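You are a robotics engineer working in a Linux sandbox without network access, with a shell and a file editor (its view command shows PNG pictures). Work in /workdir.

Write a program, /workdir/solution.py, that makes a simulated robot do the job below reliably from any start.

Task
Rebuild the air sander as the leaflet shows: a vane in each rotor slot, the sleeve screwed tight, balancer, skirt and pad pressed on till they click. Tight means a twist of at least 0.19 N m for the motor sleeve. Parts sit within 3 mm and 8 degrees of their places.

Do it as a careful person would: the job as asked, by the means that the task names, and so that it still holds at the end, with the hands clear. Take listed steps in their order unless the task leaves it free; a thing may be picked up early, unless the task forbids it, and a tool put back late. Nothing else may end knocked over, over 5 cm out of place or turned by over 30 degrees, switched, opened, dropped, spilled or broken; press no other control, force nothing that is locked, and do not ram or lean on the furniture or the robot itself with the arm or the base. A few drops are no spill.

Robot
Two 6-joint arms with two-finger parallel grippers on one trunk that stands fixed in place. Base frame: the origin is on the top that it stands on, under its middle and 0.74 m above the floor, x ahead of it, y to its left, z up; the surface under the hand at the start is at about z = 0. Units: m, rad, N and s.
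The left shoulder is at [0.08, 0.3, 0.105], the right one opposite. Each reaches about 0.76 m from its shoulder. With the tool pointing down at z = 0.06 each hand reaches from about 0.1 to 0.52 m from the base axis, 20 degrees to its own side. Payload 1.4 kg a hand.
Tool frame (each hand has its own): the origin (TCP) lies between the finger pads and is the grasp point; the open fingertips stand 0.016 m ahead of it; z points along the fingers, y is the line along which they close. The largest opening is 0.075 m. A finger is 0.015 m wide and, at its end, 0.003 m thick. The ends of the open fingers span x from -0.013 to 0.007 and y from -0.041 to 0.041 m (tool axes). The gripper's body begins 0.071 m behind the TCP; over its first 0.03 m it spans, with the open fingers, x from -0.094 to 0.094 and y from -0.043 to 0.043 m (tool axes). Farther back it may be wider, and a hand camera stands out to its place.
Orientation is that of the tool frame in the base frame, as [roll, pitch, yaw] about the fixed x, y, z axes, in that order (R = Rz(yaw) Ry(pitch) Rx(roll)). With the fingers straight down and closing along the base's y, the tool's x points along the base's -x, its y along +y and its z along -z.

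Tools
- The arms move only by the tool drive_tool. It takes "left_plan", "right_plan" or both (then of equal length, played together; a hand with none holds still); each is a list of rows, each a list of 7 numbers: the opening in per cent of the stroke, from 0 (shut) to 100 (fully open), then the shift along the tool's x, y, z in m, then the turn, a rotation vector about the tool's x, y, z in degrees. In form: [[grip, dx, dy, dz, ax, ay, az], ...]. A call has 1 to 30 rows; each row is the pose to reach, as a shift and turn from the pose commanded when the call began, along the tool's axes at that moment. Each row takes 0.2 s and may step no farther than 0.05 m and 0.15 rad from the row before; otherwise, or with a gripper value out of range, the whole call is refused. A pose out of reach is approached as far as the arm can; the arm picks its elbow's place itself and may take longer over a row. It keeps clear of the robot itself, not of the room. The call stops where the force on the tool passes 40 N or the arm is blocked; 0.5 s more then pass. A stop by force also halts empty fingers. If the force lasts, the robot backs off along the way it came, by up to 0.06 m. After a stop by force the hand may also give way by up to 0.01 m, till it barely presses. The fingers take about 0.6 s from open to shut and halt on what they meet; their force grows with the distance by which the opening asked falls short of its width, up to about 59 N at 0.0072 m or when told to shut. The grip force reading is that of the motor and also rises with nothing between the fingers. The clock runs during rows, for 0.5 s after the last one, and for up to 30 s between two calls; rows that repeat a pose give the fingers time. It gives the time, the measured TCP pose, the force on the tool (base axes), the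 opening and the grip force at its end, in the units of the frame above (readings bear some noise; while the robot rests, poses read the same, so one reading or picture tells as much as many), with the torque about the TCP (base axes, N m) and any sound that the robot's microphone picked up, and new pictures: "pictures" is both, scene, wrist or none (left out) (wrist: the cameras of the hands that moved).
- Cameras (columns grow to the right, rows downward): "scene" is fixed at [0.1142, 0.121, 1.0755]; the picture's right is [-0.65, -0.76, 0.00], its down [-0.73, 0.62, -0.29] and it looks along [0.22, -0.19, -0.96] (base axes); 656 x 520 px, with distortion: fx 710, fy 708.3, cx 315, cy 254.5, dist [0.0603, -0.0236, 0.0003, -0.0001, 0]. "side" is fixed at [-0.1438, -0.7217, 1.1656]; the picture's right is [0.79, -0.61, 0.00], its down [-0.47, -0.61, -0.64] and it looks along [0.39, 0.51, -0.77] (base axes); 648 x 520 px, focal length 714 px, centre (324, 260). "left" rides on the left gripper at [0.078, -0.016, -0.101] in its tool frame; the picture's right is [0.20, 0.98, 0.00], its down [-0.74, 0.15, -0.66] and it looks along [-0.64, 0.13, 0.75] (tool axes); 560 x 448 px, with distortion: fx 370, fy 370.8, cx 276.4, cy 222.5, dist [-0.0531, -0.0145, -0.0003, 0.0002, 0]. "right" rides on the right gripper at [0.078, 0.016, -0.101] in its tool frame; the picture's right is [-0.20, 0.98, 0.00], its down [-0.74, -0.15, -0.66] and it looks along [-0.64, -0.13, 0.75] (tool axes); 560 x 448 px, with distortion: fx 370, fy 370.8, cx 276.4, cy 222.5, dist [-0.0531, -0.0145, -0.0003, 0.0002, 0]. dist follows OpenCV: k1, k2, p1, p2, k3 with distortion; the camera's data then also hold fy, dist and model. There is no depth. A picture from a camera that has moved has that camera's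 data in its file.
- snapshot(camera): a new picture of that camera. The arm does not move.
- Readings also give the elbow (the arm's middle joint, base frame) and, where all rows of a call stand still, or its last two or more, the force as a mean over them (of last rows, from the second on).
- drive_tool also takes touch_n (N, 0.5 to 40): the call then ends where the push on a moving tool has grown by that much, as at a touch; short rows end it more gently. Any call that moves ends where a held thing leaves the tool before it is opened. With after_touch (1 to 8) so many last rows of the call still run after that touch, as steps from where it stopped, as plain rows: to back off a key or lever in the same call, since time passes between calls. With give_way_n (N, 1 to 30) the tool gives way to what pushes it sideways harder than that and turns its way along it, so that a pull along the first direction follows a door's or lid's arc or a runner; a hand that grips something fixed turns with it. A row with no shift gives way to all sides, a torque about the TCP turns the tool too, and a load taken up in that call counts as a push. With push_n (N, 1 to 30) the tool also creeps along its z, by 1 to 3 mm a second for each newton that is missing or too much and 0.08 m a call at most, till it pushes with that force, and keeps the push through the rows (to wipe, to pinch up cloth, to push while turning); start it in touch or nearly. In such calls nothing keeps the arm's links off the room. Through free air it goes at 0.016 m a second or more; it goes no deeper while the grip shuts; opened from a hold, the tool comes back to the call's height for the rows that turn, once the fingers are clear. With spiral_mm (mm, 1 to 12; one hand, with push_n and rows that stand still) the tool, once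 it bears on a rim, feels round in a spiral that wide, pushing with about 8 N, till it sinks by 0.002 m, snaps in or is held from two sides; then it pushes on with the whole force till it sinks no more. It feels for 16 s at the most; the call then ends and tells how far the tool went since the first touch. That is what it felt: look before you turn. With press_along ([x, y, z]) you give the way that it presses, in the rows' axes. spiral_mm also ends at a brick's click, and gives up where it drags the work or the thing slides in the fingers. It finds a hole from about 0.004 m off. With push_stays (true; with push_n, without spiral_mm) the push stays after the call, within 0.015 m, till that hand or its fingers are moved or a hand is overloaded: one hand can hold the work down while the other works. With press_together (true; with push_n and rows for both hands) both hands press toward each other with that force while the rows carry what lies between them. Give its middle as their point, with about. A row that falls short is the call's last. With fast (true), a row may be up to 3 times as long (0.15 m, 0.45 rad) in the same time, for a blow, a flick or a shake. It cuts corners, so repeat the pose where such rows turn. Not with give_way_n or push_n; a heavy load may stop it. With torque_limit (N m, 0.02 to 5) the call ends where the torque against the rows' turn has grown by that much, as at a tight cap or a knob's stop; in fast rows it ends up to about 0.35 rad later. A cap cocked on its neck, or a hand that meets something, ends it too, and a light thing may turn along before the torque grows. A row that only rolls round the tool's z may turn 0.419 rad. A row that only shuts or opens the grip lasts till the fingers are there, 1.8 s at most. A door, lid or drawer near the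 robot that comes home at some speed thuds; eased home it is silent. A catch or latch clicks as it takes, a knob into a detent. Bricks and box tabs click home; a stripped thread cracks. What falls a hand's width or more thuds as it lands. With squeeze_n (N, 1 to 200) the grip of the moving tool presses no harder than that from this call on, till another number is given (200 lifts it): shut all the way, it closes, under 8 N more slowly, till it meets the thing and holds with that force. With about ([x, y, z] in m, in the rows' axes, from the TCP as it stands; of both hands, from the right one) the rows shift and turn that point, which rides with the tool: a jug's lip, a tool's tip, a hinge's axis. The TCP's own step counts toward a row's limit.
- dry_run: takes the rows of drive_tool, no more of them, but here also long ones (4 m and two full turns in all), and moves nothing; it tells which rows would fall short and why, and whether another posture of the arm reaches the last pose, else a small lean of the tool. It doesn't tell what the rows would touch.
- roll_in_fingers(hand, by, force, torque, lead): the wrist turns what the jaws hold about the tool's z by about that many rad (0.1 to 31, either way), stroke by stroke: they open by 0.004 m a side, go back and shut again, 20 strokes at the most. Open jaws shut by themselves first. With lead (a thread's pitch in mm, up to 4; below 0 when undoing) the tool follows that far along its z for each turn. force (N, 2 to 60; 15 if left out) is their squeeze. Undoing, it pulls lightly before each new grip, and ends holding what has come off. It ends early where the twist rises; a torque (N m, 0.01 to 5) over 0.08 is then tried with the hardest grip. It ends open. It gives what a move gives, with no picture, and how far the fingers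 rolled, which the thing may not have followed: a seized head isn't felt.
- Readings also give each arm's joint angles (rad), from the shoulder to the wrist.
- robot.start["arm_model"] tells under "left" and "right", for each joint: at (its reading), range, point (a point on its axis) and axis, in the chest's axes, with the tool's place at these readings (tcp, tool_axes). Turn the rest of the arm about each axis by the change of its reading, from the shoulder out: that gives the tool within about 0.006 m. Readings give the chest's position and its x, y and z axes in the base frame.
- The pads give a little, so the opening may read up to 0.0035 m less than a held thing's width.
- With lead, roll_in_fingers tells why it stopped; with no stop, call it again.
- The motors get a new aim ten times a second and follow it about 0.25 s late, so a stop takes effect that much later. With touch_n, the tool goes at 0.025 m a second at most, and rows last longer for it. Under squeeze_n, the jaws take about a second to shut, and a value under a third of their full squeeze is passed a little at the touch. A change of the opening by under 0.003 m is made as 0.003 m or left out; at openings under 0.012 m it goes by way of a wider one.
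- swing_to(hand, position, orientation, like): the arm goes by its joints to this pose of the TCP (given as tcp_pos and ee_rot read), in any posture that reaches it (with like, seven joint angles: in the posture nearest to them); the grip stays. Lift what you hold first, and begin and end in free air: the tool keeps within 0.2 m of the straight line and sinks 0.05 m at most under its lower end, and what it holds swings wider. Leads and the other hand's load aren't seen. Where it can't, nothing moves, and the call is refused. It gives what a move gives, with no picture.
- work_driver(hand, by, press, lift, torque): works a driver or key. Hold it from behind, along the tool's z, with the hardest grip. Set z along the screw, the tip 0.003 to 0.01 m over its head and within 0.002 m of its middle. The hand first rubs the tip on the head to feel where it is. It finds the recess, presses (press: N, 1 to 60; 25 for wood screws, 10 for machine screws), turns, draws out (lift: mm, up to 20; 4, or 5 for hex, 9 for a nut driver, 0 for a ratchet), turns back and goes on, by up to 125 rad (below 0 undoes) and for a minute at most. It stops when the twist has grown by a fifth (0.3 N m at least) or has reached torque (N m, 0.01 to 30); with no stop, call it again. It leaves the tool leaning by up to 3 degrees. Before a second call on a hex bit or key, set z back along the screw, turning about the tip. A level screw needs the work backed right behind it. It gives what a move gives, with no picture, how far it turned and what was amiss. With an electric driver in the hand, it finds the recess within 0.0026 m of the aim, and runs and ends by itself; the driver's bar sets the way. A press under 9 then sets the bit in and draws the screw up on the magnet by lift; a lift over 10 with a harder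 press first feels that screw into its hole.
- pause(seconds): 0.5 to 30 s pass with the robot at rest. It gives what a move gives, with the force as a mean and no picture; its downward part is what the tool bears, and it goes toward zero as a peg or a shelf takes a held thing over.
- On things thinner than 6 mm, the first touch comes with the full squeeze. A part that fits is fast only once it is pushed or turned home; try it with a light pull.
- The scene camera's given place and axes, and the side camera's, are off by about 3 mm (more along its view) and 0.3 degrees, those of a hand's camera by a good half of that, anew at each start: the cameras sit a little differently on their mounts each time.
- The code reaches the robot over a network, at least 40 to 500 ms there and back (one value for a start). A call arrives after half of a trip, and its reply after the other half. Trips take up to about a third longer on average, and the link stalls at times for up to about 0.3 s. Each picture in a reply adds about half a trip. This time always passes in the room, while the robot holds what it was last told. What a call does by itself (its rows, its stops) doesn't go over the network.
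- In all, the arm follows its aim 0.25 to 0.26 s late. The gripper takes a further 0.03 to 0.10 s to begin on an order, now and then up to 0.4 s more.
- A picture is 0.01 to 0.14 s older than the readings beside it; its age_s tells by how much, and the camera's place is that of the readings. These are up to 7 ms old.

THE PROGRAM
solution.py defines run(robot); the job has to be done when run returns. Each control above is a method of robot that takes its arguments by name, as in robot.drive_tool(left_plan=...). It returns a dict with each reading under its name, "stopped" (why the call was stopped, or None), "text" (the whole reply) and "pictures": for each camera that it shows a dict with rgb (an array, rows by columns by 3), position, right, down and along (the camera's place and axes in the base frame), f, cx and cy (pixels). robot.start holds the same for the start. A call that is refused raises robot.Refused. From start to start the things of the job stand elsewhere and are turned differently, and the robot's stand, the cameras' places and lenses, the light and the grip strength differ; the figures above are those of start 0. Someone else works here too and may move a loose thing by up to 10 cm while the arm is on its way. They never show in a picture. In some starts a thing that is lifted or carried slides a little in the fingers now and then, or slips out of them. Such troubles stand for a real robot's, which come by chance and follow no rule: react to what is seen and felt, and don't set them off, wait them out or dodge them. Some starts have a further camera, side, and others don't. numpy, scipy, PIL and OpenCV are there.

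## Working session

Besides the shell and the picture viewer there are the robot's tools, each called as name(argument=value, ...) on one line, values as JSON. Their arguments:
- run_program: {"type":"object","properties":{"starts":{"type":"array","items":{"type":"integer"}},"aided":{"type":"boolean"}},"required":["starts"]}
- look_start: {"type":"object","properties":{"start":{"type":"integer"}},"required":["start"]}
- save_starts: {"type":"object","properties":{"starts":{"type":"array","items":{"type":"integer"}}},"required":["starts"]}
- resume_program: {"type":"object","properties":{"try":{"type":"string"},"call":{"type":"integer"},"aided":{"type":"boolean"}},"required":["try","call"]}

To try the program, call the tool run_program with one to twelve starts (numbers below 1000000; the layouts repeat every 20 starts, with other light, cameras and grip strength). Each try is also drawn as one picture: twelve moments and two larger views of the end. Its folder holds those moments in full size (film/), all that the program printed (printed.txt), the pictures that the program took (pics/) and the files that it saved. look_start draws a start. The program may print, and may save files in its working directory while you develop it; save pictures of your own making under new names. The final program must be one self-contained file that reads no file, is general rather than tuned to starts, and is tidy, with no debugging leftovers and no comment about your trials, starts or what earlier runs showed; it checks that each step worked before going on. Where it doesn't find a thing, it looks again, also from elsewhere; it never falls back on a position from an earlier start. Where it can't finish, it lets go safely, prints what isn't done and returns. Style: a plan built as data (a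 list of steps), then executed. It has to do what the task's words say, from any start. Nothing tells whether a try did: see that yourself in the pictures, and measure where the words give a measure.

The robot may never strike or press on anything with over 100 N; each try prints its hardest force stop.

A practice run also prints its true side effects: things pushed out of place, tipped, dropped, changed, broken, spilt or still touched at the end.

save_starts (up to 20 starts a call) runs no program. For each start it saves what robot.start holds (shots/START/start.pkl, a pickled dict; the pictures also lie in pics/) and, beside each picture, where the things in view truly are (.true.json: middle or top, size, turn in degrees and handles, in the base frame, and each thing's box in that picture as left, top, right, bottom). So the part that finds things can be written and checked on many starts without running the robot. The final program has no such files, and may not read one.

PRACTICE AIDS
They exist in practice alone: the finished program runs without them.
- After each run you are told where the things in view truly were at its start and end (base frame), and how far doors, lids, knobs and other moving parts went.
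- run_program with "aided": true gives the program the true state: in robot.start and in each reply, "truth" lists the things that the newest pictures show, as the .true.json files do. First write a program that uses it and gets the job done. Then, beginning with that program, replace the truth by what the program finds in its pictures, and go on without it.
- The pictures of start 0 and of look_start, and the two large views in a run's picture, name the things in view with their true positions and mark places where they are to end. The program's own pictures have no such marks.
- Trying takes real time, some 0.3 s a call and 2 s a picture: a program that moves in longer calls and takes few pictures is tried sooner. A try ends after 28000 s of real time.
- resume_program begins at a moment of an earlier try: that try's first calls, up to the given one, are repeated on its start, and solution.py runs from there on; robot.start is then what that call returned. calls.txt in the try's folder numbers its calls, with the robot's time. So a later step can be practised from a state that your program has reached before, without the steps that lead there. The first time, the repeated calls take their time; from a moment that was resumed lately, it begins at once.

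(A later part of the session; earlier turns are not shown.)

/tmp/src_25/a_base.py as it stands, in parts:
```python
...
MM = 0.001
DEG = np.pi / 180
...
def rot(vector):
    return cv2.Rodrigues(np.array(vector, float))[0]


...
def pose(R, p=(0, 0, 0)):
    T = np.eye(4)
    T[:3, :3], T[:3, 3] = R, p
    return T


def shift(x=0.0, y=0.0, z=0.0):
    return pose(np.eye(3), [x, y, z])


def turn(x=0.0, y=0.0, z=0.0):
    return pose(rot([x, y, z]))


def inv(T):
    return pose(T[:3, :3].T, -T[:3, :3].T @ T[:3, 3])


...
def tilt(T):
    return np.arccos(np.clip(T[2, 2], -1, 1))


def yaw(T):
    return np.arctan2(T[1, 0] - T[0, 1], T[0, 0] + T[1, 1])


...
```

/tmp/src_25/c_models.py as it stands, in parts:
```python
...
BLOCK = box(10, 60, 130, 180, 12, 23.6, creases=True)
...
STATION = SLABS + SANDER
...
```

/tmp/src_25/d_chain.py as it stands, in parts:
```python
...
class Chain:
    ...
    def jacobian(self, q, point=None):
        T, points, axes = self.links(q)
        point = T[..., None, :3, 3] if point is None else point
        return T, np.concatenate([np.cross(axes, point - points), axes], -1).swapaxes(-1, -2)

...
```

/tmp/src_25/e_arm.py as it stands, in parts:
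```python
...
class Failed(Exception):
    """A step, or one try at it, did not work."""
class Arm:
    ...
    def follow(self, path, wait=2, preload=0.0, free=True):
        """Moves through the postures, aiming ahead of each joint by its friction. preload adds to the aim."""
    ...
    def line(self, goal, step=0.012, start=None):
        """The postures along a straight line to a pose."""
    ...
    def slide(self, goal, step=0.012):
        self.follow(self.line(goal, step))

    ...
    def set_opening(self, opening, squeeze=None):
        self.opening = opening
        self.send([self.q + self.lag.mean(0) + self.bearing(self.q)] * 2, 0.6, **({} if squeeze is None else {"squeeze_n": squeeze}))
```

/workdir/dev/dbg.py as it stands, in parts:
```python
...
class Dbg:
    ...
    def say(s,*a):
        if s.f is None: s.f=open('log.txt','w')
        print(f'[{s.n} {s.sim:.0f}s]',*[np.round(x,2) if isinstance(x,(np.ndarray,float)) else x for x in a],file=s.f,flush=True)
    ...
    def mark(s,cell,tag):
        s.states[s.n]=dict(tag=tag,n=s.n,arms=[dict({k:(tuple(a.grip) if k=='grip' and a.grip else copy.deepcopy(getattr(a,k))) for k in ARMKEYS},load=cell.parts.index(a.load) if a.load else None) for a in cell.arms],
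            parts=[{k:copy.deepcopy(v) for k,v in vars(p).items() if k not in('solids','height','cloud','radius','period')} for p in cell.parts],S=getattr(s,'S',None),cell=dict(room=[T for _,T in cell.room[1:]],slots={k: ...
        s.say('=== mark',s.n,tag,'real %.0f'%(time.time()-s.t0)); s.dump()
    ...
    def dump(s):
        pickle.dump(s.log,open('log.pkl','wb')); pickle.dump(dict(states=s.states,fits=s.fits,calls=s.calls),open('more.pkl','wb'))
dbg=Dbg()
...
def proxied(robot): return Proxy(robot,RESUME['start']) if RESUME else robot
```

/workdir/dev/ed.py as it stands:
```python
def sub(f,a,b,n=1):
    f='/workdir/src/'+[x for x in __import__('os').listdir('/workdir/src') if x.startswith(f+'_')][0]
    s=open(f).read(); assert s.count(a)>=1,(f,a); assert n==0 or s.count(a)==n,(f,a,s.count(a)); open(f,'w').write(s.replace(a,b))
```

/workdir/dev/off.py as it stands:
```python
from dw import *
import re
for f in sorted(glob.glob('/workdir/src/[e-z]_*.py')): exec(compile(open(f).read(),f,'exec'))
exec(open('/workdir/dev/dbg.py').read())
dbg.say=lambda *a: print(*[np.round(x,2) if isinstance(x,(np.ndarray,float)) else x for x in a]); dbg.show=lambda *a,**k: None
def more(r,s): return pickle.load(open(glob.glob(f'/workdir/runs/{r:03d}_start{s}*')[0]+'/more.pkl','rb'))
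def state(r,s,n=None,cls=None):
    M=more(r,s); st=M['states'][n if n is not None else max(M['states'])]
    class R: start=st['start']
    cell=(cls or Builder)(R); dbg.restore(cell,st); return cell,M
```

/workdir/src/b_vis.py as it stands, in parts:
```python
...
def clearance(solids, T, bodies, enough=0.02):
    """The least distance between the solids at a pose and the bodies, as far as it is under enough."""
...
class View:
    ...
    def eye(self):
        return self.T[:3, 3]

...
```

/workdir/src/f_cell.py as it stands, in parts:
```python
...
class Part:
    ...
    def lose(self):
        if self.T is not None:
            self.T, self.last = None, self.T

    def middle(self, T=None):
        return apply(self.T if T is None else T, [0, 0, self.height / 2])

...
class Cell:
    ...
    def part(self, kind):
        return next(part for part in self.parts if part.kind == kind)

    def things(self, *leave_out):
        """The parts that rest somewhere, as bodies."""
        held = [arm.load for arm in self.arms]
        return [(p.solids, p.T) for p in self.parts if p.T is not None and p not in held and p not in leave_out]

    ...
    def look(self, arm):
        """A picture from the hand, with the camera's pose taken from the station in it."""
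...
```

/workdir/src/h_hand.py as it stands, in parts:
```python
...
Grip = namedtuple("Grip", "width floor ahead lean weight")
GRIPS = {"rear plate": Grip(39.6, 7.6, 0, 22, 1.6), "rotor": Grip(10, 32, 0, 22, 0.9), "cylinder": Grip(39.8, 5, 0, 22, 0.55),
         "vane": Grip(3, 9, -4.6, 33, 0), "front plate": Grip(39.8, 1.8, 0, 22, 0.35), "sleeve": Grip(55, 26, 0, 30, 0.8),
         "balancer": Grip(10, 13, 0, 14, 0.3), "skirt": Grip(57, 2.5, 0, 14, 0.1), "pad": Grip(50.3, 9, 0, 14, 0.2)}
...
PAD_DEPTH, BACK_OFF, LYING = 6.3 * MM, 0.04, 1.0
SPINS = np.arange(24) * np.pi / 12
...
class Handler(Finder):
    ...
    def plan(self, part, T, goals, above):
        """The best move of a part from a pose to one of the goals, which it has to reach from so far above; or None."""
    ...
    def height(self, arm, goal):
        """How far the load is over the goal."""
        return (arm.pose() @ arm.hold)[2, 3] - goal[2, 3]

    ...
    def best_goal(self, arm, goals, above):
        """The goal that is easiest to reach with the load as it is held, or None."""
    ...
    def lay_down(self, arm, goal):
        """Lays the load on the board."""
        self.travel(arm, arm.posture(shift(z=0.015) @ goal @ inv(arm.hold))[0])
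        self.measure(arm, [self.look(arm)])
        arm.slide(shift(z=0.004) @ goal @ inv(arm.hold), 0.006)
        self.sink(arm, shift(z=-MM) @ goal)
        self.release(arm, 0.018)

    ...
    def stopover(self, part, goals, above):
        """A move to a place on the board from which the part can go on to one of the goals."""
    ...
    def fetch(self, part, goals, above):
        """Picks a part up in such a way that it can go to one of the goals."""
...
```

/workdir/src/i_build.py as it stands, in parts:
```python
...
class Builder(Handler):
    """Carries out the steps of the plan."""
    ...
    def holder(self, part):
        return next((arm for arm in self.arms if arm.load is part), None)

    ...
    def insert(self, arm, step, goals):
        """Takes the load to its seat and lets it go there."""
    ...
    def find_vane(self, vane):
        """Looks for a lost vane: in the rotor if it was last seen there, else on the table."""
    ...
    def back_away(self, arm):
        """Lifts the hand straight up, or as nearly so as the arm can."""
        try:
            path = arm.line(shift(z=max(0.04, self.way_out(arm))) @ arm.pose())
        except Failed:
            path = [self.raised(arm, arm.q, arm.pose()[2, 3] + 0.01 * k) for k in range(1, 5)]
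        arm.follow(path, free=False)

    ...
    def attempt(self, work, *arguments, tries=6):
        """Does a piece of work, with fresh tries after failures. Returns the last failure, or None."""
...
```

```bash
cd /workdir/dev; export OMP_NUM_THREADS=1 OPENBLAS_NUM_THREADS=1; cat > /tmp/e.py <<'E'
import sys; sys.path.insert(0,'/workdir/dev')
from ed import sub
sub('h','''ROTOR_BODY = Grip(28, 11.8, 0, 90, 0.9)
''','''ROTOR_BODY = Grip(28, 11.8, 0, 90, 0.9)
VANE_EDGES = [Grip(10, 4.5, -9.5, 52, 0), Grip(10, 4.5, -9.5, 55, 0), Grip(10, 4.5, 9.6, -47, 0), Grip(10, 4.5, 9.6, -49, 0)]
''')
sub('h','''        grip = GRIPS[part.kind]
        if part.kind == "vane":
            choices = list(itertools.product([grip], (0, np.pi), (grip.lean, grip.lean + 4)))
        elif tilt(T) > LYING:
            azimuths = np.arctan2(T[2, 1], T[2, 0]) + np.array([0, np.pi])
            choices''','''        grip, azimuths = GRIPS[part.kind], np.arctan2(T[2, 1], T[2, 0]) + np.array([0, np.pi])
        if part.kind == "vane" and tilt(T) > LYING:
            choices = [(grip, azimuths[int(grip.lean > 0)], grip.lean) for grip in VANE_EDGES]
        elif part.kind == "vane":
            choices = list(itertools.product([grip], (0, np.pi), (grip.lean, grip.lean + 4)))
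        elif tilt(T) > LYING:
            choices''')
sub('h','abs(abs(lean) - grip.lean) * 0.03','abs(abs(lean) - abs(grip.lean)) * 0.03')
sub('i','''    def fetch_vane(self''','''    def stand_up(self, vane):
        """Takes a vane that lies flat by its edges and stands it on the block."""
        stands = [shift(*BLOCK.middle[:2] + [x, y], BLOCK.cloud[:, 2].max()) @ turn(z=angle)
                  for x, y in itertools.product((-0.014, 0.014), repeat=2) for angle in SPINS]
        stands = [T for T in stands if self.plan(vane, T, [T], 0.02)]
        if not self.holder(vane):
            ends = [vane.T, vane.T @ shift(z=vane.height) @ turn(x=np.pi)]
            vane.T = next((T for T in ends if self.plan(vane, T, stands, 0.02)), vane.T)
            self.fetch(vane, stands, 0.02)
        arm = self.holder(vane)
        goal = self.best_goal(arm, stands, 0.02)
        if goal is None:
            raise Failed("a vane cannot be stood up")
        self.lay_down(arm, goal)

    def fetch_vane(self''')
sub('i','''        if tilt(vane.T) > LYING:
            self.stand_up''','''        if self.holder(vane) or tilt(vane.T) > LYING:
            self.stand_up''')
sub('i','''        if not self.holder(vane):
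            self.fetch_vane''','''        if not self.holder(vane) or self.holder(vane).grip in VANE_EDGES:
            self.fetch_vane''')
E
python3 /tmp/e.py; cat > p6.py <<'E'
from off import *
dbg.say=lambda *a:None
r,s,n=map(int,sys.argv[1:4]); cell,M=state(r,s,min(k for k,v in more(r,s)['states'].items() if v['tag'].startswith('STEP 4')))
vane=[p for p in cell.parts if p.kind=='vane' and not p.seated][0]
for a in cell.arms: a.load=None
t0=time.time()
stands = [shift(*BLOCK.middle[:2] + [x, y], BLOCK.cloud[:, 2].max()) @ turn(z=angle) for x, y in itertools.product((-0.014, 0.014), repeat=2) for angle in SPINS]
stands = [T for T in stands if cell.plan(vane, T, [T], 0.02)]; print(len(stands),time.time()-t0)
R=np.random.default_rng(0)
for k in range(n):
    while 1:
        P=np.array([R.uniform(-.05,.15),R.uniform(.08,.32),.0135]); ang=R.uniform(0,np.pi)
        T=pose(rot([0,0,ang])@rot([np.pi/2,0,0]),P)@shift(z=-.01)
        if clearance(vane.solids,T,[(STATION[1:],np.eye(4))]+cell.things(vane),.006)>=.006: break
    t0=time.time(); ms=[cell.plan(vane,E,stands,.02) for E in (T,T@shift(z=.02)@turn(x=np.pi))]; tag=''
    if not any(ms):
        vane.T=T
        try: m=cell.stopover(vane,stands,.02); tag='stopover'
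        except Failed: tag='NONE'
    print(P[:2]*1e3,round(ang/DEG),[m and (m.arm.hand[0],m.grip.lean,round(m.cost,1),m.spare) for m in ms],tag,'%.0fs'%(time.time()-t0),flush=True)
E
(timeout 500 python3 p6.py 25 47 14 > o1.txt 2>&1 &); timeout 500 python3 p6.py 25 45 14 > o2.txt 2>&1; cat o1.txt o2.txt
```

```text
84 2.4648995399475098
[ 77.39 144.75] 7 [None, ('l', -49, np.float64(7.1), 0.008)]  0s
[-46.69 275.18] 164 [None, ('l', 52, np.float64(3.8), 0.018)]  0s
[ 71.33 255.08] 98 [None, ('l', -47, np.float64(4.7), 0.018)]  0s
[137.01 275.8 ] 0 [('l', -49, np.float64(6.9), 0.018), None]  0s
[121.48  88.06] 131 [None, None] NONE 23s
[-14.87 287.16] 97 [None, ('l', -47, np.float64(4.5), 0.018)]  0s
[-25.14 240.95] 116 [None, ('l', -47, np.float64(4.6), 0.018)]  0s
[ 73.08 172.08] 179 [None, None] NONE 27s
[146.17 244.53] 117 [None, ('l', -49, np.float64(5.1), 0.018)]  0s
[ 47.17 293.48] 168 [None, ('l', -49, np.float64(5.7), 0.018)]  0s
[ 21.56 217.17] 58 [None, ('l', -47, np.float64(5.0), 0.018)]  0s
[-33.2  279.83] 142 [None, ('l', -49, np.float64(5.0), 0.018)]  0s
[ -2.13 290.36] 11 [('l', -49, np.float64(6.4), 0.018), ('l', 52, np.float64(3.5), 0.018)]  0s
[ 17.22 116.07] 81 [None, None] NONE 23s
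88 2.1816561222076416
[ 77.39 144.75] 7 [None, ('l', -47, np.float64(7.6), 0.008)]  0s
[-46.69 275.18] 164 [('l', 52, np.float64(3.8), 0.018), ('l', 52, np.float64(3.5), 0.018)]  0s
[ 71.33 255.08] 98 [None, ('l', -47, np.float64(5.3), 0.018)]  0s
[137.01 275.8 ] 0 [None, None] NONE 22s
[121.48  88.06] 131 [None, None] NONE 26s
[-14.87 287.16] 97 [None, ('l', -47, np.float64(5.0), 0.018)]  0s
[-25.14 240.95] 116 [None, ('l', -47, np.float64(5.4), 0.018)]  0s
[ 73.08 172.08] 179 [None, None] NONE 24s
[146.17 244.53] 117 [None, ('l', -49, np.float64(5.8), 0.018)]  0s
[ 47.17 293.48] 168 [None, ('l', -49, np.float64(6.5), 0.018)]  0s
[ 21.56 217.17] 58 [None, ('l', -47, np.float64(5.4), 0.018)]  0s
[-33.2  279.83] 142 [None, ('l', 52, np.float64(4.1), 0.018)]  0s
[ -2.13 290.36] 11 [None, ('l', 52, np.float64(3.5), 0.018)]  0s
[ 17.22 116.07] 81 [None, None] NONE 17s
```

```bash
cd /workdir/dev; export OMP_NUM_THREADS=1 OPENBLAS_NUM_THREADS=1; cat > /tmp/e.py <<'E'
import sys; sys.path.insert(0,'/workdir/dev')
from ed import sub
sub('h','''VANE_EDGES = [Grip(10, 4.5, -9.5, 52, 0), Grip(10, 4.5, -9.5, 55, 0), Grip(10, 4.5, 9.6, -47, 0), Grip(10, 4.5, 9.6, -49, 0)]
''','''VANE_EDGES = [Grip(10, floor, ahead, lean, 0) for floor, ahead, lean in (
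    (4.5, -9.5, 52), (4.5, -9.5, 55), (4.5, 9.6, -47), (4.5, 9.6, -49), (0, -8.2, 70), (0, 8.2, -70), (2, -5.8, 90), (2, 5.8, -90))]
''')
sub('h','''        """Lowers the load toward the goal with a few newtons at most. The shoulder alone moves, which keeps it on its line."""
        for depth in (min(self.height(arm, goal) + 2 * MM, 0.012), 0.01):
            step = np.eye(6)[1] * -depth / arm.jacobian((arm.pose() @ arm.hold)[:3, 3])[2, 1]
            arm.follow(np.linspace(arm.q, arm.q + step, int(abs(depth) / (3 * MM)) + 2)[1:], free=False)
''','''        """Lowers the load toward the goal with a few newtons at most."""
        for depth in (min(self.height(arm, goal) + 2 * MM, 0.012), 0.01):
            arm.dip((arm.pose() @ arm.hold)[:3, 3], depth)
''')
sub('e','''    def best_step(self''','''    def dip(self, point, depth):
        """Lowers a point of the tool until it may touch. The shoulder alone moves, which keeps it on its line."""
        step = np.eye(6)[1] * -depth / self.jacobian(point)[2, 1]
        self.follow(np.linspace(self.q, self.q + step, int(abs(depth) / (3 * MM)) + 2)[1:], free=False)

    def best_step(self''')
sub('h','''        arm.hold = inv(arm.pose()) @ part.T
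''','''        if move.grip in VANE_EDGES:
            arm.dip(part.middle(), 4 * MM)
        arm.hold = inv(arm.pose()) @ part.T
''')
E
python3 /tmp/e.py; cat > y2.py <<'E'


def run(robot):
    b=Builder(proxied(robot)); R=np.random.default_rng(int(robot.start['left_tcp_pos'][0]*1e4))
    def truth():
        dbg.say('TRUTH',[(np.round((np.array(t['centre'])-O)*1e3,1).tolist(),t['tilt'],t['yaw']) for t in dbg.truth.get('vane',[])])
    try:
        b.attempt(b.set_up,tries=2)
        c=[t for t in robot.start['truth'] if t['name']=='sander work board'][0]['centre']; O=np.array([c[0]-.005,c[1]+.005,0])
        vanes=[p for p in b.parts if p.kind=='vane']
        for k,vane in zip(range(3),(vanes[3],vanes[1],vanes[2])):
            dbg.mark(b,'DROP %d'%k)
            def drop():
                b.fetch(vane,[vane.T],.02); arm=b.holder(vane)
                if k: arm.slide(shift(-.035*k+R.uniform(-.01,.01),R.uniform(-.02,.02),.02*k)@arm.pose())
                arm.set_opening(.03); vane.T=arm.pose()@arm.hold; arm.load=None; vane.lose(); b.back_away(arm); b.look(arm); truth()
            if b.attempt(drop,tries=2): continue
            def again():
                if vane.T is None: b.find_vane(vane)
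                truth(); dbg.say('VANE',vane.middle()*1e3,tilt(vane.T)/DEG)
                if b.holder(vane) or tilt(vane.T)>LYING: b.stand_up(vane); b.look(b.arms[0]); truth()
                b.fetch(vane,[vane.T],.02); truth()
                arm=b.holder(vane); b.lay_down(arm,pose(rot([0,0,yaw(arm.pose()@arm.hold)]),[-.02*k-.03,.31,.012]) if 1 else 0)
            print(k,b.attempt(again,tries=3))
    except Exception:
        import traceback; dbg.say('CRASH',traceback.format_exc()); print("CRASH")
    finally: dbg.dump(); print('real %.0f'%(time.time()-dbg.t0))
E
./mk y2.py; (timeout 500 python3 p6.py 25 47 14 > o1.txt 2>&1 &); timeout 500 python3 p6.py 25 45 14 > o2.txt 2>&1; grep "None, None" o1.txt o2.txt; pip list 2>/dev/null | grep -i "flake\|lint"
```

```text
o1.txt:[121.48  88.06] 131 [None, None] NONE 30s
o1.txt:[ 73.08 172.08] 179 [None, None] NONE 35s
o2.txt:[137.01 275.8 ] 0 [None, None] stopover 7s
o2.txt:[121.48  88.06] 131 [None, None] stopover 9s
o2.txt:[ 73.08 172.08] 179 [None, None] NONE 37s
o2.txt:[ 17.22 116.07] 81 [None, None] NONE 37s
```

run_program(starts=[45,47,50,59], aided=true)

```text
start 45: the program ran to its end; ended at 464 s after 288 calls; force stops 0; side effects: none; picture: runs/026_start45/film.png
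truly, at the start (base frame, m): rear end plate middle [0.227, -0.026, 0.021], turned 151.0 degrees; rotor middle [0.466, 0.123, 0.04], turned 83.0 degrees; motor cylinder middle [0.336, 0.37, 0.023], turned 68.0 degrees; vane middle [0.465, 0.33, 0.022], turned -90.0 degrees; vane middle [0.465, 0.292, 0.022], turned -90.0 degrees; vane middle [0.465, 0.254, 0.022], turned -90.0 degrees; vane middle [0.465, 0.216, 0.022], turned -90.0 degrees; vane middle [0.465, 0.178, 0.022], turned -90.0 degrees; front end plate middle [0.224, -0.195, 0.018], turned 167.0 degrees; motor sleeve middle [0.455, -0.125, 0.039], turned -105.0 degrees; balancer middle [0.321, -0.198, 0.022], turned -179.0 degrees; dust skirt middle [0.48, -0.245, 0.021], turned -16.0 degrees; sanding pad middle [0.365, -0.286, 0.023], turned -122.0 degrees; sander work board middle [0.365, 0.03, 0.012], turned -90.0 degrees; clamped sander body middle [0.36, 0.023, 0.046], turned -90.0 degrees; leaflet middle [0.644, 0.017, 0.133], turned -90.0 degrees
truly, at the end (base frame, m): rear end plate middle [0.227, -0.026, 0.021], turned 151.0 degrees; rotor middle [0.466, 0.123, 0.04], turned 83.0 degrees; motor cylinder middle [0.342, 0.371, 0.023], turned 92.0 degrees; vane middle [0.465, 0.33, 0.022], turned -90.0 degrees; vane middle [0.343, 0.326, 0.014], turned -91.0 degrees; vane middle [0.288, 0.349, 0.022], turned -14.0 degrees; vane middle [0.309, 0.344, 0.022], turned -84.0 degrees; vane middle [0.465, 0.178, 0.022], turned -90.0 degrees; front end plate middle [0.224, -0.195, 0.018], turned 167.0 degrees; motor sleeve middle [0.455, -0.125, 0.039], turned -105.0 degrees; balancer middle [0.321, -0.198, 0.022], turned -179.0 degrees; dust skirt middle [0.48, -0.245, 0.021], turned -16.0 degrees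; sanding pad middle [0.365, -0.286, 0.023], turned -122.0 degrees; sander work board middle [0.365, 0.03, 0.012], turned -90.0 degrees; clamped sander body middle [0.36, 0.023, 0.046], turned -90.0 degrees
0 None
1 None
2 None
real 978

start 47: the program ran to its end; ended at 439 s after 191 calls; force stops 0; side effects: none; picture: runs/026_start47/film.png
truly, at the start (base frame, m): rear end plate middle [0.217, 0.181, 0.021], turned 147.0 degrees; rotor middle [0.478, 0.184, 0.04], turned 116.0 degrees; motor cylinder middle [0.387, 0.415, 0.023], turned -81.0 degrees; vane middle [0.465, 0.342, 0.022], turned -90.0 degrees; vane middle [0.465, 0.304, 0.022], turned -90.0 degrees; vane middle [0.465, 0.266, 0.022], turned -90.0 degrees; vane middle [0.465, 0.228, 0.022], turned -90.0 degrees; front end plate middle [0.306, -0.251, 0.018], turned -127.0 degrees; motor sleeve middle [0.453, -0.079, 0.039], turned -26.0 degrees; balancer middle [0.384, -0.211, 0.022], turned 144.0 degrees; dust skirt middle [0.523, -0.21, 0.021], turned 18.0 degrees; sanding pad middle [0.351, -0.328, 0.011], turned -5.0 degrees; clamped sander body middle [0.36, 0.073, 0.046], turned -90.0 degrees; sander work board middle [0.365, 0.08, 0.012], turned -90.0 degrees; leaflet middle [0.643, 0.083, 0.133], turned -89.0 degrees
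truly, at the end (base frame, m): rear end plate middle [0.217, 0.181, 0.021], turned 147.0 degrees; rotor middle [0.478, 0.184, 0.04], turned 116.0 degrees; motor cylinder middle [0.387, 0.415, 0.023], turned -81.0 degrees; vane middle [0.291, 0.394, 0.022], turned -87.0 degrees; vane middle [0.418, 0.29, 0.017], turned 176.0 degrees; front end plate middle [0.306, -0.251, 0.018], turned -127.0 degrees; motor sleeve middle [0.453, -0.079, 0.039], turned -26.0 degrees; balancer middle [0.384, -0.211, 0.022], turned 144.0 degrees; dust skirt middle [0.523, -0.21, 0.021], turned 18.0 degrees; sanding pad middle [0.351, -0.328, 0.011], turned -5.0 degrees; sander work board middle [0.365, 0.08, 0.012], turned -90.0 degrees; clamped sander body middle [0.36, 0.073, 0.046], turned -90.0 degrees; leaflet middle [0.643, 0.083, 0.133], turned -89.0 degrees
1 the vane is not where it was
2 None
real 832

start 50: the program ran to its end; ended at 1113 s after 493 calls; force stops 0; side effects: none; picture: runs/026_start50/film.png
truly, at the start (base frame, m): rear end plate middle [0.22, 0.145, 0.021], turned -95.0 degrees; rotor middle [0.339, 0.135, 0.04], turned 81.0 degrees; motor cylinder middle [0.333, 0.306, 0.023], turned -54.0 degrees; vane middle [0.465, 0.33, 0.022], turned -90.0 degrees; vane middle [0.465, 0.292, 0.022], turned -90.0 degrees; vane middle [0.465, 0.254, 0.022], turned -90.0 degrees; vane middle [0.465, 0.216, 0.022], turned -90.0 degrees; vane middle [0.465, 0.178, 0.022], turned -90.0 degrees; front end plate middle [0.239, -0.025, 0.018], turned 13.0 degrees; motor sleeve middle [0.494, -0.076, 0.039], turned 104.0 degrees; balancer middle [0.318, -0.344, 0.01], turned 132.0 degrees; dust skirt middle [0.401, -0.249, 0.021], turned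 -57.0 degrees; sanding pad middle [0.492, -0.294, 0.023], turned 25.0 degrees; sander work board middle [0.365, 0.03, 0.012], turned -90.0 degrees; clamped sander body middle [0.36, 0.023, 0.046], turned -90.0 degrees; leaflet middle [0.643, 0.039, 0.133], turned -91.0 degrees
truly, at the end (base frame, m): rear end plate middle [0.22, 0.145, 0.021], turned -95.0 degrees; rotor middle [0.339, 0.135, 0.04], turned 81.0 degrees; motor cylinder middle [0.333, 0.306, 0.023], turned -54.0 degrees; vane middle [0.465, 0.33, 0.022], turned -90.0 degrees; vane middle [0.457, 0.292, 0.021], turned -90.0 degrees; vane middle [0.29, 0.344, 0.022], turned -90.0 degrees; vane middle [0.31, 0.345, 0.022], turned -89.0 degrees; vane middle [0.465, 0.178, 0.022], turned -90.0 degrees; front end plate middle [0.239, -0.025, 0.018], turned 13.0 degrees; motor sleeve middle [0.494, -0.076, 0.039], turned 104.0 degrees; balancer middle [0.318, -0.344, 0.01], turned 132.0 degrees; dust skirt middle [0.401, -0.249, 0.021], turned -57.0 degrees; sanding pad middle [0.492, -0.294, 0.023], turned 25.0 degrees; sander work board middle [0.365, 0.03, 0.012], turned -90.0 degrees; clamped sander body middle [0.36, 0.023, 0.046], turned -90.0 degrees
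0 the vane is not to be found
1 None
2 None
real 1977

start 59: the program ran to its end; ended at 593 s after 311 calls; force stops 0; side effects: sander vane2 is still touched; picture: runs/026_start59/film.png
truly, at the start (base frame, m): rear end plate middle [0.176, -0.075, 0.021], turned 157.0 degrees; rotor middle [0.378, 0.078, 0.026], turned 48.0 degrees; motor cylinder middle [0.318, 0.251, 0.023], turned -104.0 degrees; vane middle [0.415, 0.28, 0.022], turned -90.0 degrees; vane middle [0.415, 0.242, 0.022], turned -90.0 degrees; vane middle [0.415, 0.204, 0.022], turned -90.0 degrees; vane middle [0.415, 0.166, 0.022], turned -90.0 degrees; vane middle [0.415, 0.128, 0.022], turned -90.0 degrees; front end plate middle [0.204, -0.3, 0.018], turned -116.0 degrees; motor sleeve middle [0.415, -0.163, 0.039], turned -52.0 degrees; balancer middle [0.279, -0.309, 0.022], turned 2.0 degrees; dust skirt middle [0.317, -0.402, 0.016], turned 132.0 degrees; sanding pad middle [0.474, -0.282, 0.023], turned 29.0 degrees; clamped sander body middle [0.31, -0.027, 0.046], turned -90.0 degrees; sander work board middle [0.315, -0.02, 0.012], turned -90.0 degrees; leaflet middle [0.595, -0.016, 0.133], turned -89.0 degrees
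truly, at the end (base frame, m): rear end plate middle [0.176, -0.075, 0.021], turned 157.0 degrees; rotor middle [0.378, 0.078, 0.026], turned 49.0 degrees; motor cylinder middle [0.318, 0.251, 0.023], turned -104.0 degrees; vane middle [0.415, 0.28, 0.022], turned -90.0 degrees; vane middle [0.412, 0.261, 0.024], turned 179.0 degrees; vane middle [0.351, 0.204, 0.043], turned -28.0 degrees; vane middle [0.415, 0.128, 0.022], turned -90.0 degrees; front end plate middle [0.204, -0.3, 0.018], turned -116.0 degrees; motor sleeve middle [0.415, -0.163, 0.039], turned -52.0 degrees; balancer middle [0.279, -0.309, 0.022], turned 2.0 degrees; dust skirt middle [0.317, -0.402, 0.016], turned 132.0 degrees; sanding pad middle [0.474, -0.282, 0.023], turned 29.0 degrees; sander work board middle [0.315, -0.02, 0.012], turned -90.0 degrees; clamped sander body middle [0.31, -0.027, 0.046], turned -90.0 degrees; leaflet middle [0.595, -0.016, 0.133], turned -89.0 degrees
0 the vane is not where it was
1 None
2 there is no free way for the left arm
real 1129
```

```bash
cd /workdir/dev; for s in 45 47; do echo == $s; ./lg 26 $s 36 999 'look \|step \|fit \|found' | grep -v "mark.*failed" | sed 's/TRUTH.*/&/; s/(\[105.0, [0-9.]*, 2[12].[0-9]\], [0-9.]*, -90.0),\? \?//g' | cut -c1-150; done
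```

```text
== 45
[38 86s] sight vane 0.6 0 1
[54 103s] shut vane 1.6 58.9
[56 104s] hold [ 6.28 0.71 26.59] gap 1.6
[59 107s] TRUTH [([108.0, 257.0, 29.0], 0, -88.0), ([105.0, 143.0, 2
[61 112s] sight vane 0.44 0 1
[61 112s] TRUTH [([108.0, 257.0, 29.0], 0, -88.0), ([105.0, 143.0, 2
[61 112s] VANE [103.16 257.04 35.18] 1.35
[61 112s] plan vane left direct lean 33 7.84 0.02 [-0.14 0.54 1.44 1.2 0.97 -1.72] [-0.14 0.54 1.44 1.2 0.97 -1.72]
[64 118s] sight vane 0.48 0 1
[72 126s] shut vane 1.6 59.0
[74 127s] hold [ 5.44 0.36 28.34] gap 1.6
[74 127s] TRUTH [([107.0, 257.0, 49.0], 1, -86.0), ([105.0, 143.0, 2
[81 139s] === mark 81 DROP 1 real 353
[81 139s] plan vane left direct lean 33 7.07 0.02 [ 0.04 0.56 1.47 1.1 0.97 -1.57] [ 0.04 0.56 1.47 1.1 0.97 -1.57]
[84 144s] sight vane 0.6 0 1
[103 163s] shut vane 1.6 58.8
[105 164s] hold [ 7.06 0.6 27.72] gap 1.6
[109 169s] TRUTH [([-17.0, 291.0, 14.0], 90, -91.0), ([64.0, 190.0, 22.0], 0, -89.0), ]
[111 173s] sight vane 0.03 0 1
[145 219s] swept vane 0.66 [ 64.58 190.22 11.5 ]
[145 219s] TRUTH [([-17.0, 291.0, 14.0], 90, -91.0), ([64.0, 190.0, 22.0], 0, -89.0), ([105.0, 143.0, 
[145 219s] VANE [ 64.57 190.21 21.5 ] 0.08
[145 219s] plan vane left direct lean 33 6.99 0.02 [ 0.03 0.43 1.65 1.08 0.97 -1.67] [ 0.03 0.43 1.65 1.08 0.97 -1.67]
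[148 255s] sight vane 0.66 0 1
[158 264s] shut vane 1.6 59.1
[160 266s] hold [ 6.21 0.73 26.78] gap 1.6
[160 266s] TRUTH [([-17.0, 291.0, 14.0], 90, -91.0), ([67.0, 190.0, 46.0], 1, -88.0), ]
[165 274s] FAILED the left arm cannot reach there
[168 277s] TRUTH [([-17.0, 291.0, 14.0], 90, -91.0), ([-50.0, 311.0, 38.0], 1, -87.0), ([105.0, 143.0,
[168 277s] VANE [-53.77 308. 22.1 ] 2.14
[168 277s] plan vane left direct lean 33 5.66 0.02 [0.06 0.06 2.13 1.09 2.1 1.66] [0.06 0.06 2.13 1.09 2.1 1.66]
[172 286s] sight vane 0.64 0 1
[181 295s] shut vane 1.6 59.2
[183 297s] hold [ 5.46 0.51 27.39] gap 1.6
[183 297s] TRUTH [([-17.0, 291.0, 14.0], 90, -91.0), ([-51.0, 309.0, 46.0], 1, -84.0), ]
[189 304s] === mark 189 DROP 2 real 658
[189 304s] plan vane left direct lean 33 7.58 0.02 [-0.04 0.58 1.44 1.17 0.97 -1.67] [-0.04 0.58 1.44 1.17 0.97 -1.67]
[193 314s] sight vane 0.61 0 1
[203 324s] shut vane 1.6 58.7
[205 325s] hold [ 6.93 0.7 28.01] gap 1.6
[209 331s] TRUTH [([-17.0, 291.0, 14.0], 90, -91.0), ([39.0, 216.0, 22.0], 0, -89.0), ([-51.0, 309.0, 22.0], 0, -84.0), ]
[211 335s] sight vane 0.02 0 1
[245 380s] swept vane 0.7 [ 39.23 215.96 11.56]
[245 380s] TRUTH [([-17.0, 291.0, 14.0], 90, -91.0), ([39.0, 216.0, 22.0], 0, -89.0), ([-51.0, 309.0, 22.0], 0, -84.0), ([105.0, 143.0, 
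[245 380s] VANE [ 39.22 215.95 21.56] 0.03
[245 380s] plan vane left direct lean 33 6.9 0.02 [-0.04 0.34 1.78 1.07 0.97 -1.72] [-0.04 0.34 1.78 1.07 0.97 -1.72]
[248 413s] sight vane 0.69 0 1
[256 421s] shut vane 1.6 59.4
[258 423s] hold [ 7.44 0.49 26.4 ] gap 1.6
[258 423s] TRUTH [([-17.0, 291.0, 14.0], 90, -91.0), ([41.0, 216.0, 45.0], 0, -88.0), ([-51.0, 309.0, 22.0], 0, -84.0), ]
[260 426s] FAILED the left arm cannot reach there
[263 430s] TRUTH [([-17.0, 291.0, 14.0], 90, -91.0), ([-73.0, 312.0, 36.0], 2, -85.0), ([-51.0, 309.0, 22.0], 0, -84.0), ]
[263 430s] VANE [ 39.19 215.81 21.52] 0.1
[270 443s] TRUTH [([-17.0, 291.0, 14.0], 90, -91.0), ([18.0, 169.0, 34.0], 0, -15.0), ([-51.0, 309.0, 22.0], 0, -84.0), ([105.0, 143.0, 
[270 443s] plan vane left direct lean 33 2.93 0.02 [ 0.29 -0.06 2.24 0.42 1.56 -0.03] [ 0.29 -0.06 2.24 0.42 1.56 -0.03]
[273 445s] sight vane 0.69 0 1
[280 452s] shut vane 2.3 8.7
[282 454s] hold [ 6.8 0.6 26.68] gap 2.3
[282 454s] TRUTH [([-17.0, 291.0, 14.0], 90, -91.0), ([20.0, 170.0, 59.0], 1, -15.0), ([-51.0, 309.0, 22.0], 0, -84.0), ([105.0, 143.0, 
== 47
[37 95s] FAILED the vane cannot be reached
[37 95s] === mark 37 DROP 1 real 270
[37 95s] plan vane left direct lean 33 7.65 0.02 [-0.07 0.58 1.44 1.17 1. -1.75] [-0.07 0.58 1.44 1.17 1. -1.75]
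[40 110s] sight vane 0.57 0 1
[50 124s] shut vane 1.8 31.4
[52 126s] hold [ 5.86 0.51 26.75] gap 1.8
[56 132s] TRUTH [([58.0, 205.0, 17.0], 90, -179.0), ]
[58 137s] sight vane 0.03 0 1
[92 195s] swept vane 0.41 [ 58.62 216.13 17. ]
[92 195s] TRUTH [([58.0, 205.0, 17.0], 90, -179.0), ([105.0, 143.0, 
[92 195s] VANE [ 60.44 206.5 14.98] 101.64
[92 195s] plan vane left direct lean 52 3.66 0.02 [-0.31 0.43 1.82 0.95 1.11 1.34] [ 0.15 -0.36 2.68 -0.08 1.55 -0.11]
[95 233s] sight vane 0.29 0 1
[95 233s] plan vane left direct lean 52 3.53 0.02 [-0.3 0.53 1.68 1.07 1.12 1.16] [ 0.14 -0.36 2.68 -0.07 1.54 -0.12]
[98 237s] sight vane 0.31 0 1
[100 239s] FAILED the vane is not where it was
[105 250s] sight vane 0.51 0 1
[105 250s] TRUTH [([58.0, 205.0, 17.0], 90, -179.0), ([105.0, 143.0,
[105 250s] VANE [ 61. 205.5 14.79] 79.93
[105 250s] plan vane left direct lean 52 3.59 0.02 [-0.3 0.49 1.74 1.02 1.1 1.22] [ 0.15 -0.36 2.68 -0.07 1.57 -0.1 ]
[108 261s] sight vane 0.31 0 1
[110 264s] FAILED the vane is not where it was
[115 275s] sight vane 0.55 0 1
[115 275s] TRUTH [([58.0, 205.0, 17.0], 90, -179.0), ([105.0, 143.0,
[115 275s] VANE [ 61.1 205.58 14.74] 81.35
[115 275s] plan vane left direct lean 52 4.41 0.02 [-0.32 0.5 1.75 1.01 1.07 1.22] [ 0.17 -0.36 2.68 -0.07 1.59 -0.08]
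[118 287s] sight vane 0.31 0 1
[120 289s] FAILED the vane is not where it was
[120 289s] === mark 120 DROP 2 real 545
[120 289s] plan vane left direct lean 33 8.86 0.02 [-0.15 0.6 1.4 1.24 1. -1.85] [-0.15 0.6 1.4 1.24 1. -1.85]
[123 298s] sight vane 0.58 0 1
[131 309s] shut vane 2.1 22.4
[133 310s] hold [ 6.34 0.59 27.78] gap 2.1
[137 317s] TRUTH [([35.0, 235.0, 22.0], 0, -89.0), ([58.0, 205.0, 17.0], 90, 176.0), ]
[139 322s] sight vane 0.08 0 1
[173 381s] swept vane 0.64 [ 35.58 235.52 11.95]
[173 381s] TRUTH [([35.0, 235.0, 22.0], 0, -89.0), ([58.0, 205.0, 17.0], 90, 176.0), ([105.0, 143.0, 2
[173 381s] VANE [ 35.52 235.52 21.95] 0.31
[173 381s] plan vane left direct lean 33 6.24 0.02 [0.14 0.31 1.83 1.06 2.13 1.57] [0.14 0.31 1.83 1.06 2.13 1.57]
[176 416s] sight vane 0.69 0 1
[183 425s] shut vane 1.8 36.6
[185 427s] hold [ 5.23 0.68 27.7 ] gap 1.8
[185 427s] TRUTH [([36.0, 235.0, 45.0], 0, -88.0), ([58.0, 205.0, 17.0], 90, 176.0)]
```

```bash
cd /workdir/dev; for s in 50 59; do echo == $s; ./lg 26 $s 36 999 'look \|step \|fit \|found' | grep -v "mark.*failed" | sed 's/TRUTH.*/&/; s/(\[105.0, [0-9.]*, 2[12].[0-9]\], [0-9.]*, -90.0),\? \?//g' | cut -c1-150; done
```

```text
== 50
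[38 94s] sight vane 0.61 0 1
[48 107s] shut vane 1.8 43.2
[50 109s] hold [ 7.28 0.69 28.35] gap 1.8
[53 113s] TRUTH [([100.0, 257.0, 25.0], 39, -90.0), ([105.0, 143.0, 
[55 118s] sight vane 0.09 0 1
[89 171s] swept vane 0.37 False
[121 253s] swept vane 0.37 False
[153 334s] swept vane 0.37 False
[157 368s] sight vane 0.08 0 1
[191 422s] swept vane 0.37 False
[223 500s] swept vane 0.37 False
[255 580s] swept vane 0.37 False
[259 610s] sight vane 0.09 0 1
[293 663s] swept vane 0.37 False
[325 739s] swept vane 0.37 False
[357 818s] swept vane 0.37 False
[357 818s] === mark 357 DROP 1 real 1511
[357 818s] plan vane left direct lean 33 6.47 0.02 [ 0.05 0.52 1.52 1.04 1. -1.43] [ 0.05 0.52 1.52 1.04 1. -1.43]
[360 850s] sight vane 0.59 0 1
[364 856s] shut vane 2.7 6.3
[366 857s] hold [ 6.45 0.48 27.65] gap 2.7
[370 863s] TRUTH [([99.0, 257.0, 25.0], 42, -90.0), ([63.0, 179.0, 22.0], 0, -89.0), ([105.0, 143.0, 2
[372 867s] sight vane 0.08 0 1
[406 920s] swept vane 0.46 [ 63.11 179.46 11.71]
[406 920s] swept vane 0.37 False
[406 920s] TRUTH [([99.0, 257.0, 25.0], 42, -90.0), ([63.0, 179.0, 22.0], 0, -89.0), ([105.0, 143.0, 2
[406 920s] VANE [ 63.11 179.45 21.71] 0.04
[406 920s] plan vane left direct lean 33 6.38 0.02 [ 0.06 0.4 1.7 1.03 1. -1.52] [ 0.06 0.4 1.7 1.03 1. -1.52]
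[409 955s] sight vane 0.65 0 1
[415 963s] shut vane 1.8 36.8
[417 964s] hold [ 6.37 0.57 27.72] gap 1.8
[417 964s] TRUTH [([97.0, 257.0, 21.0], 90, -90.0), ([62.0, 179.0, 42.0], 1, -89.0), ([105.0, 143.0, 2
[423 975s] === mark 423 DROP 2 real 1751
[423 975s] plan vane left direct lean 33 6.77 0.02 [-0.05 0.54 1.49 1.12 1. -1.54] [-0.05 0.54 1.49 1.12 1. -1.54]
[426 980s] sight vane 0.62 0 1
[430 985s] shut vane 1.8 37.0
[432 987s] hold [ 6.45 0.61 27.87] gap 1.8
[436 994s] TRUTH [([97.0, 257.0, 21.0], 90, -90.0), ([28.0, 216.0, 22.0], 0, -90.0), ([-50.0, 310.0, 22.0], 0, -89.0), ([105.0, 143.0, 2
[438 998s] sight vane 0.06 0 1
[472 1051s] swept vane 0.69 [ 27.73 216.12 11.77]
[472 1051s] swept vane 0.67 [ 87.58 257.23 21.6 ]
[472 1051s] TRUTH [([97.0, 257.0, 21.0], 90, -90.0), ([28.0, 216.0, 22.0], 0, -90.0), ([-50.0, 310.0, 22.0], 0, -89.0), ([105.0, 143.0, 
[472 1051s] VANE [ 27.72 216.12 21.77] 0.03
[472 1051s] plan vane left direct lean 33 6.21 0.02 [-0.05 0.27 1.87 1.03 1. -1.59] [-0.05 0.27 1.87 1.03 1. -1.59]
[475 1087s] sight vane 0.68 0 1
[485 1100s] shut vane 1.8 30.1
[487 1102s] hold [ 6.51 0.41 27.4 ] gap 1.8
[487 1102s] TRUTH [([97.0, 257.0, 21.0], 90, -90.0), ([28.0, 216.0, 44.0], 0, -89.0), ([-50.0, 310.0, 22.0], 0, -89.0), ([105.0, 143.0, 
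== 59
[38 88s] sight vane 0.58 0 1
[45 96s] shut vane 1.7 58.8
[47 98s] hold [ 6.52 0.59 27.66] gap 1.7
[50 101s] TRUTH [([102.0, 276.0, 24.0], 90, -174.0), ([105.0, 143.0,
[52 105s] sight vane 0.02 0 1
[86 154s] swept vane 0.4 [103.32 286.72 23.63]
[86 154s] TRUTH [([102.0, 276.0, 24.0], 90, -174.0), ([105.0, 143.0,
[86 154s] VANE [104.6 276.94 21.97] 99.58
[86 154s] plan vane left direct lean 52 3.63 0.02 [-0.27 0.39 1.86 0.93 1.04 1.41] [ 0.54 -0.48 2.74 -0.05 1.63 0.07]
[89 191s] sight vane 0.29 0 1
[91 193s] FAILED the vane is not where it was
[96 204s] sight vane 0.52 0 1
[96 204s] TRUTH [([102.0, 276.0, 24.0], 90, -174.0), ([105.0, 143.0,
[96 204s] VANE [105.28 275.95 21.83] 81.74
[96 204s] plan vane left direct lean 52 3.57 0.02 [-0.26 0.45 1.79 1. 1.04 1.3 ] [ 0.56 -0.49 2.74 -0.04 1.66 0.09]
[99 214s] sight vane 0.3 0 1
[101 216s] FAILED the vane is not where it was
[106 226s] sight vane 0.56 0 1
[106 226s] TRUTH [([102.0, 276.0, 24.0], 90, -174.0), ([105.0, 143.0
[106 226s] VANE [105.29 275.94 21.74] 82.84
[106 226s] plan vane left direct lean 52 4.38 0.02 [-0.27 0.47 1.78 1.01 1.02 1.28] [ 0.57 -0.49 2.74 -0.04 1.69 0.11]
[109 237s] sight vane 0.3 0 1
[111 239s] FAILED the vane is not where it was
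[111 239s] === mark 111 DROP 1 real 485
[111 239s] plan vane left direct lean 33 6.12 0.02 [ 0.19 0.33 1.79 0.86 0.96 -1.35] [ 0.19 0.33 1.79 0.86 0.96 -1.35]
[115 251s] sight vane 0.6 0 1
[125 262s] shut vane 2.0 29.4
[127 264s] hold [ 5.82 0.47 26.8 ] gap 2.0
[131 269s] TRUTH [([102.0, 276.0, 24.0], 90, 179.0), ([59.0, 190.0, 22.0], 0, -90.0), ([105.0, 143.0, 
[133 273s] sight vane 0.02 0 1
[136 283s] sight vane 0.04 0 1
[171 337s] swept vane 0.64 [ 59.29 189.68 11.67]
[171 337s] TRUTH [([102.0, 276.0, 24.0], 90, 179.0), ([59.0, 190.0, 22.0], 0, -90.0), ([105.0, 143.0, 
[171 337s] VANE [ 59.29 189.69 21.67] 0.06
[171 337s] plan vane left direct lean 33 5.96 0.02 [ 0.19 0.19 1.97 0.87 0.96 -1.44] [ 0.19 0.19 1.97 0.87 0.96 -1.44]
[174 374s] sight vane 0.62 0 1
[185 386s] shut vane 2.0 27.3
[187 388s] hold [ 6.43 0.6 26.46] gap 2.0
[187 388s] TRUTH [([102.0, 276.0, 24.0], 90, 179.0), ([60.0, 190.0, 42.0], 0, -90.0), ([105.0, 143.0, 
[193 398s] === mark 193 DROP 2 real 791
[193 398s] plan vane left direct lean 33 6.4 0.02 [ 0.07 0.33 1.8 0.93 0.95 -1.48] [ 0.07 0.33 1.8 0.93 0.95 -1.48]
[196 402s] sight vane 0.59 0 1
[203 409s] shut vane 2.0 36.1
[205 411s] hold [ 6.17 0.53 26.77] gap 2.0
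[209 416s] TRUTH [([102.0, 276.0, 24.0], 90, 179.0), ([35.0, 219.0, 22.0], 0, -89.0), ([-51.0, 310.0, 22.0], 0, -91.0), ([105.0, 143.0, 
[211 421s] sight vane 0.02 0 1
[214 430s] sight vane 0.04 0 1
[249 484s] swept vane 0.6 [ 34.75 218.73 11.62]
[249 484s] TRUTH [([102.0, 276.0, 24.0], 90, 179.0), ([35.0, 219.0, 22.0], 0, -89.0), ([-51.0, 310.0, 22.0], 0, -91.0), ([105.0, 143.0, 
[249 484s] VANE [ 34.76 218.72 21.62] 0.05
[249 484s] plan vane left direct lean 33 6.55 0.02 [ 0.11 0.17 2. 1.02 0.96 -1.73] [ 0.11 0.17 2. 1.02 0.96 -1.73]
[252 518s] sight vane 0.54 0 1
[258 524s] shut vane 1.7 59.2
[260 525s] hold [ 6.95 0.44 27.26] gap 1.7
[260 525s] TRUTH [([102.0, 276.0, 24.0], 90, 179.0), ([35.0, 218.0, 43.0], 2, -102.0), ([-51.0, 310.0, 22.0], 0, -91.0), ([105.0, 143.0,
[262 530s] FAILED the left arm cannot reach there
[265 533s] TRUTH [([102.0, 276.0, 24.0], 90, 179.0), ([-76.0, 310.0, 36.0], 4, -97.0), ([-51.0, 310.0, 22.0], 0, -91.0), ([105.0, 143.0,
[265 533s] VANE [ 34.32 218.48 21.66] 1.52
[272 547s] TRUTH [([102.0, 276.0, 24.0], 90, 179.0), ([21.0, 170.0, 34.0], 0, -30.0), ([-51.0, 310.0, 22.0], 0, -91.0), ([105.0, 143.0, 
[272 547s] plan vane left direct lean 33 2.64 0.02 [ 0.47 -0.21 2.36 0.4 1.51 -0.04] [ 0.47 -0.21 2.36 0.4 1.51 -0.04]
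[275 550s] sight vane 0.64 0 1
[285 561s] shut vane 2.0 29.9
[287 563s] hold [ 5.79 0.52 28.03] gap 2.0
[287 563s] TRUTH [([102.0, 276.0, 24.0], 90, 179.0), ([20.0, 169.0, 55.0], 1, -28.0), ([-51.0, 310.0, 22.0], 0, -91.0), ([105.0, 143.0, 
[287 563s] FAILED there is no free way for the left arm
[295 578s] TRUTH [([102.0, 276.0, 24.0], 90, 179.0), ([38.0, 220.0, 35.0], 1, -28.0), ([-51.0, 310.0, 22.0], 0, -91.0), ([105.0, 143.0, 
[295 578s] VANE [ 39.26 220.06 21.39] 1.05
[295 578s] plan vane left direct lean 33 3.52 0.02 [ 0.25 -0.2 2.4 0.36 1.4 -0.21] [ 0.25 -0.2 2.4 0.36 1.4 -0.21]
[298 580s] sight vane 0.66 0 1
[309 592s] shut vane 2.2 14.6
[311 593s] hold [ 6.06 0.43 27.3 ] gap 2.2
[311 593s] TRUTH [([102.0, 276.0, 24.0], 90, 179.0), ([41.0, 219.0, 43.0], 0, -28.0), ([-51.0, 310.0, 22.0], 0, -91.0), ([105.0, 143.0, 
[311 593s] FAILED there is no free way for the left arm
```

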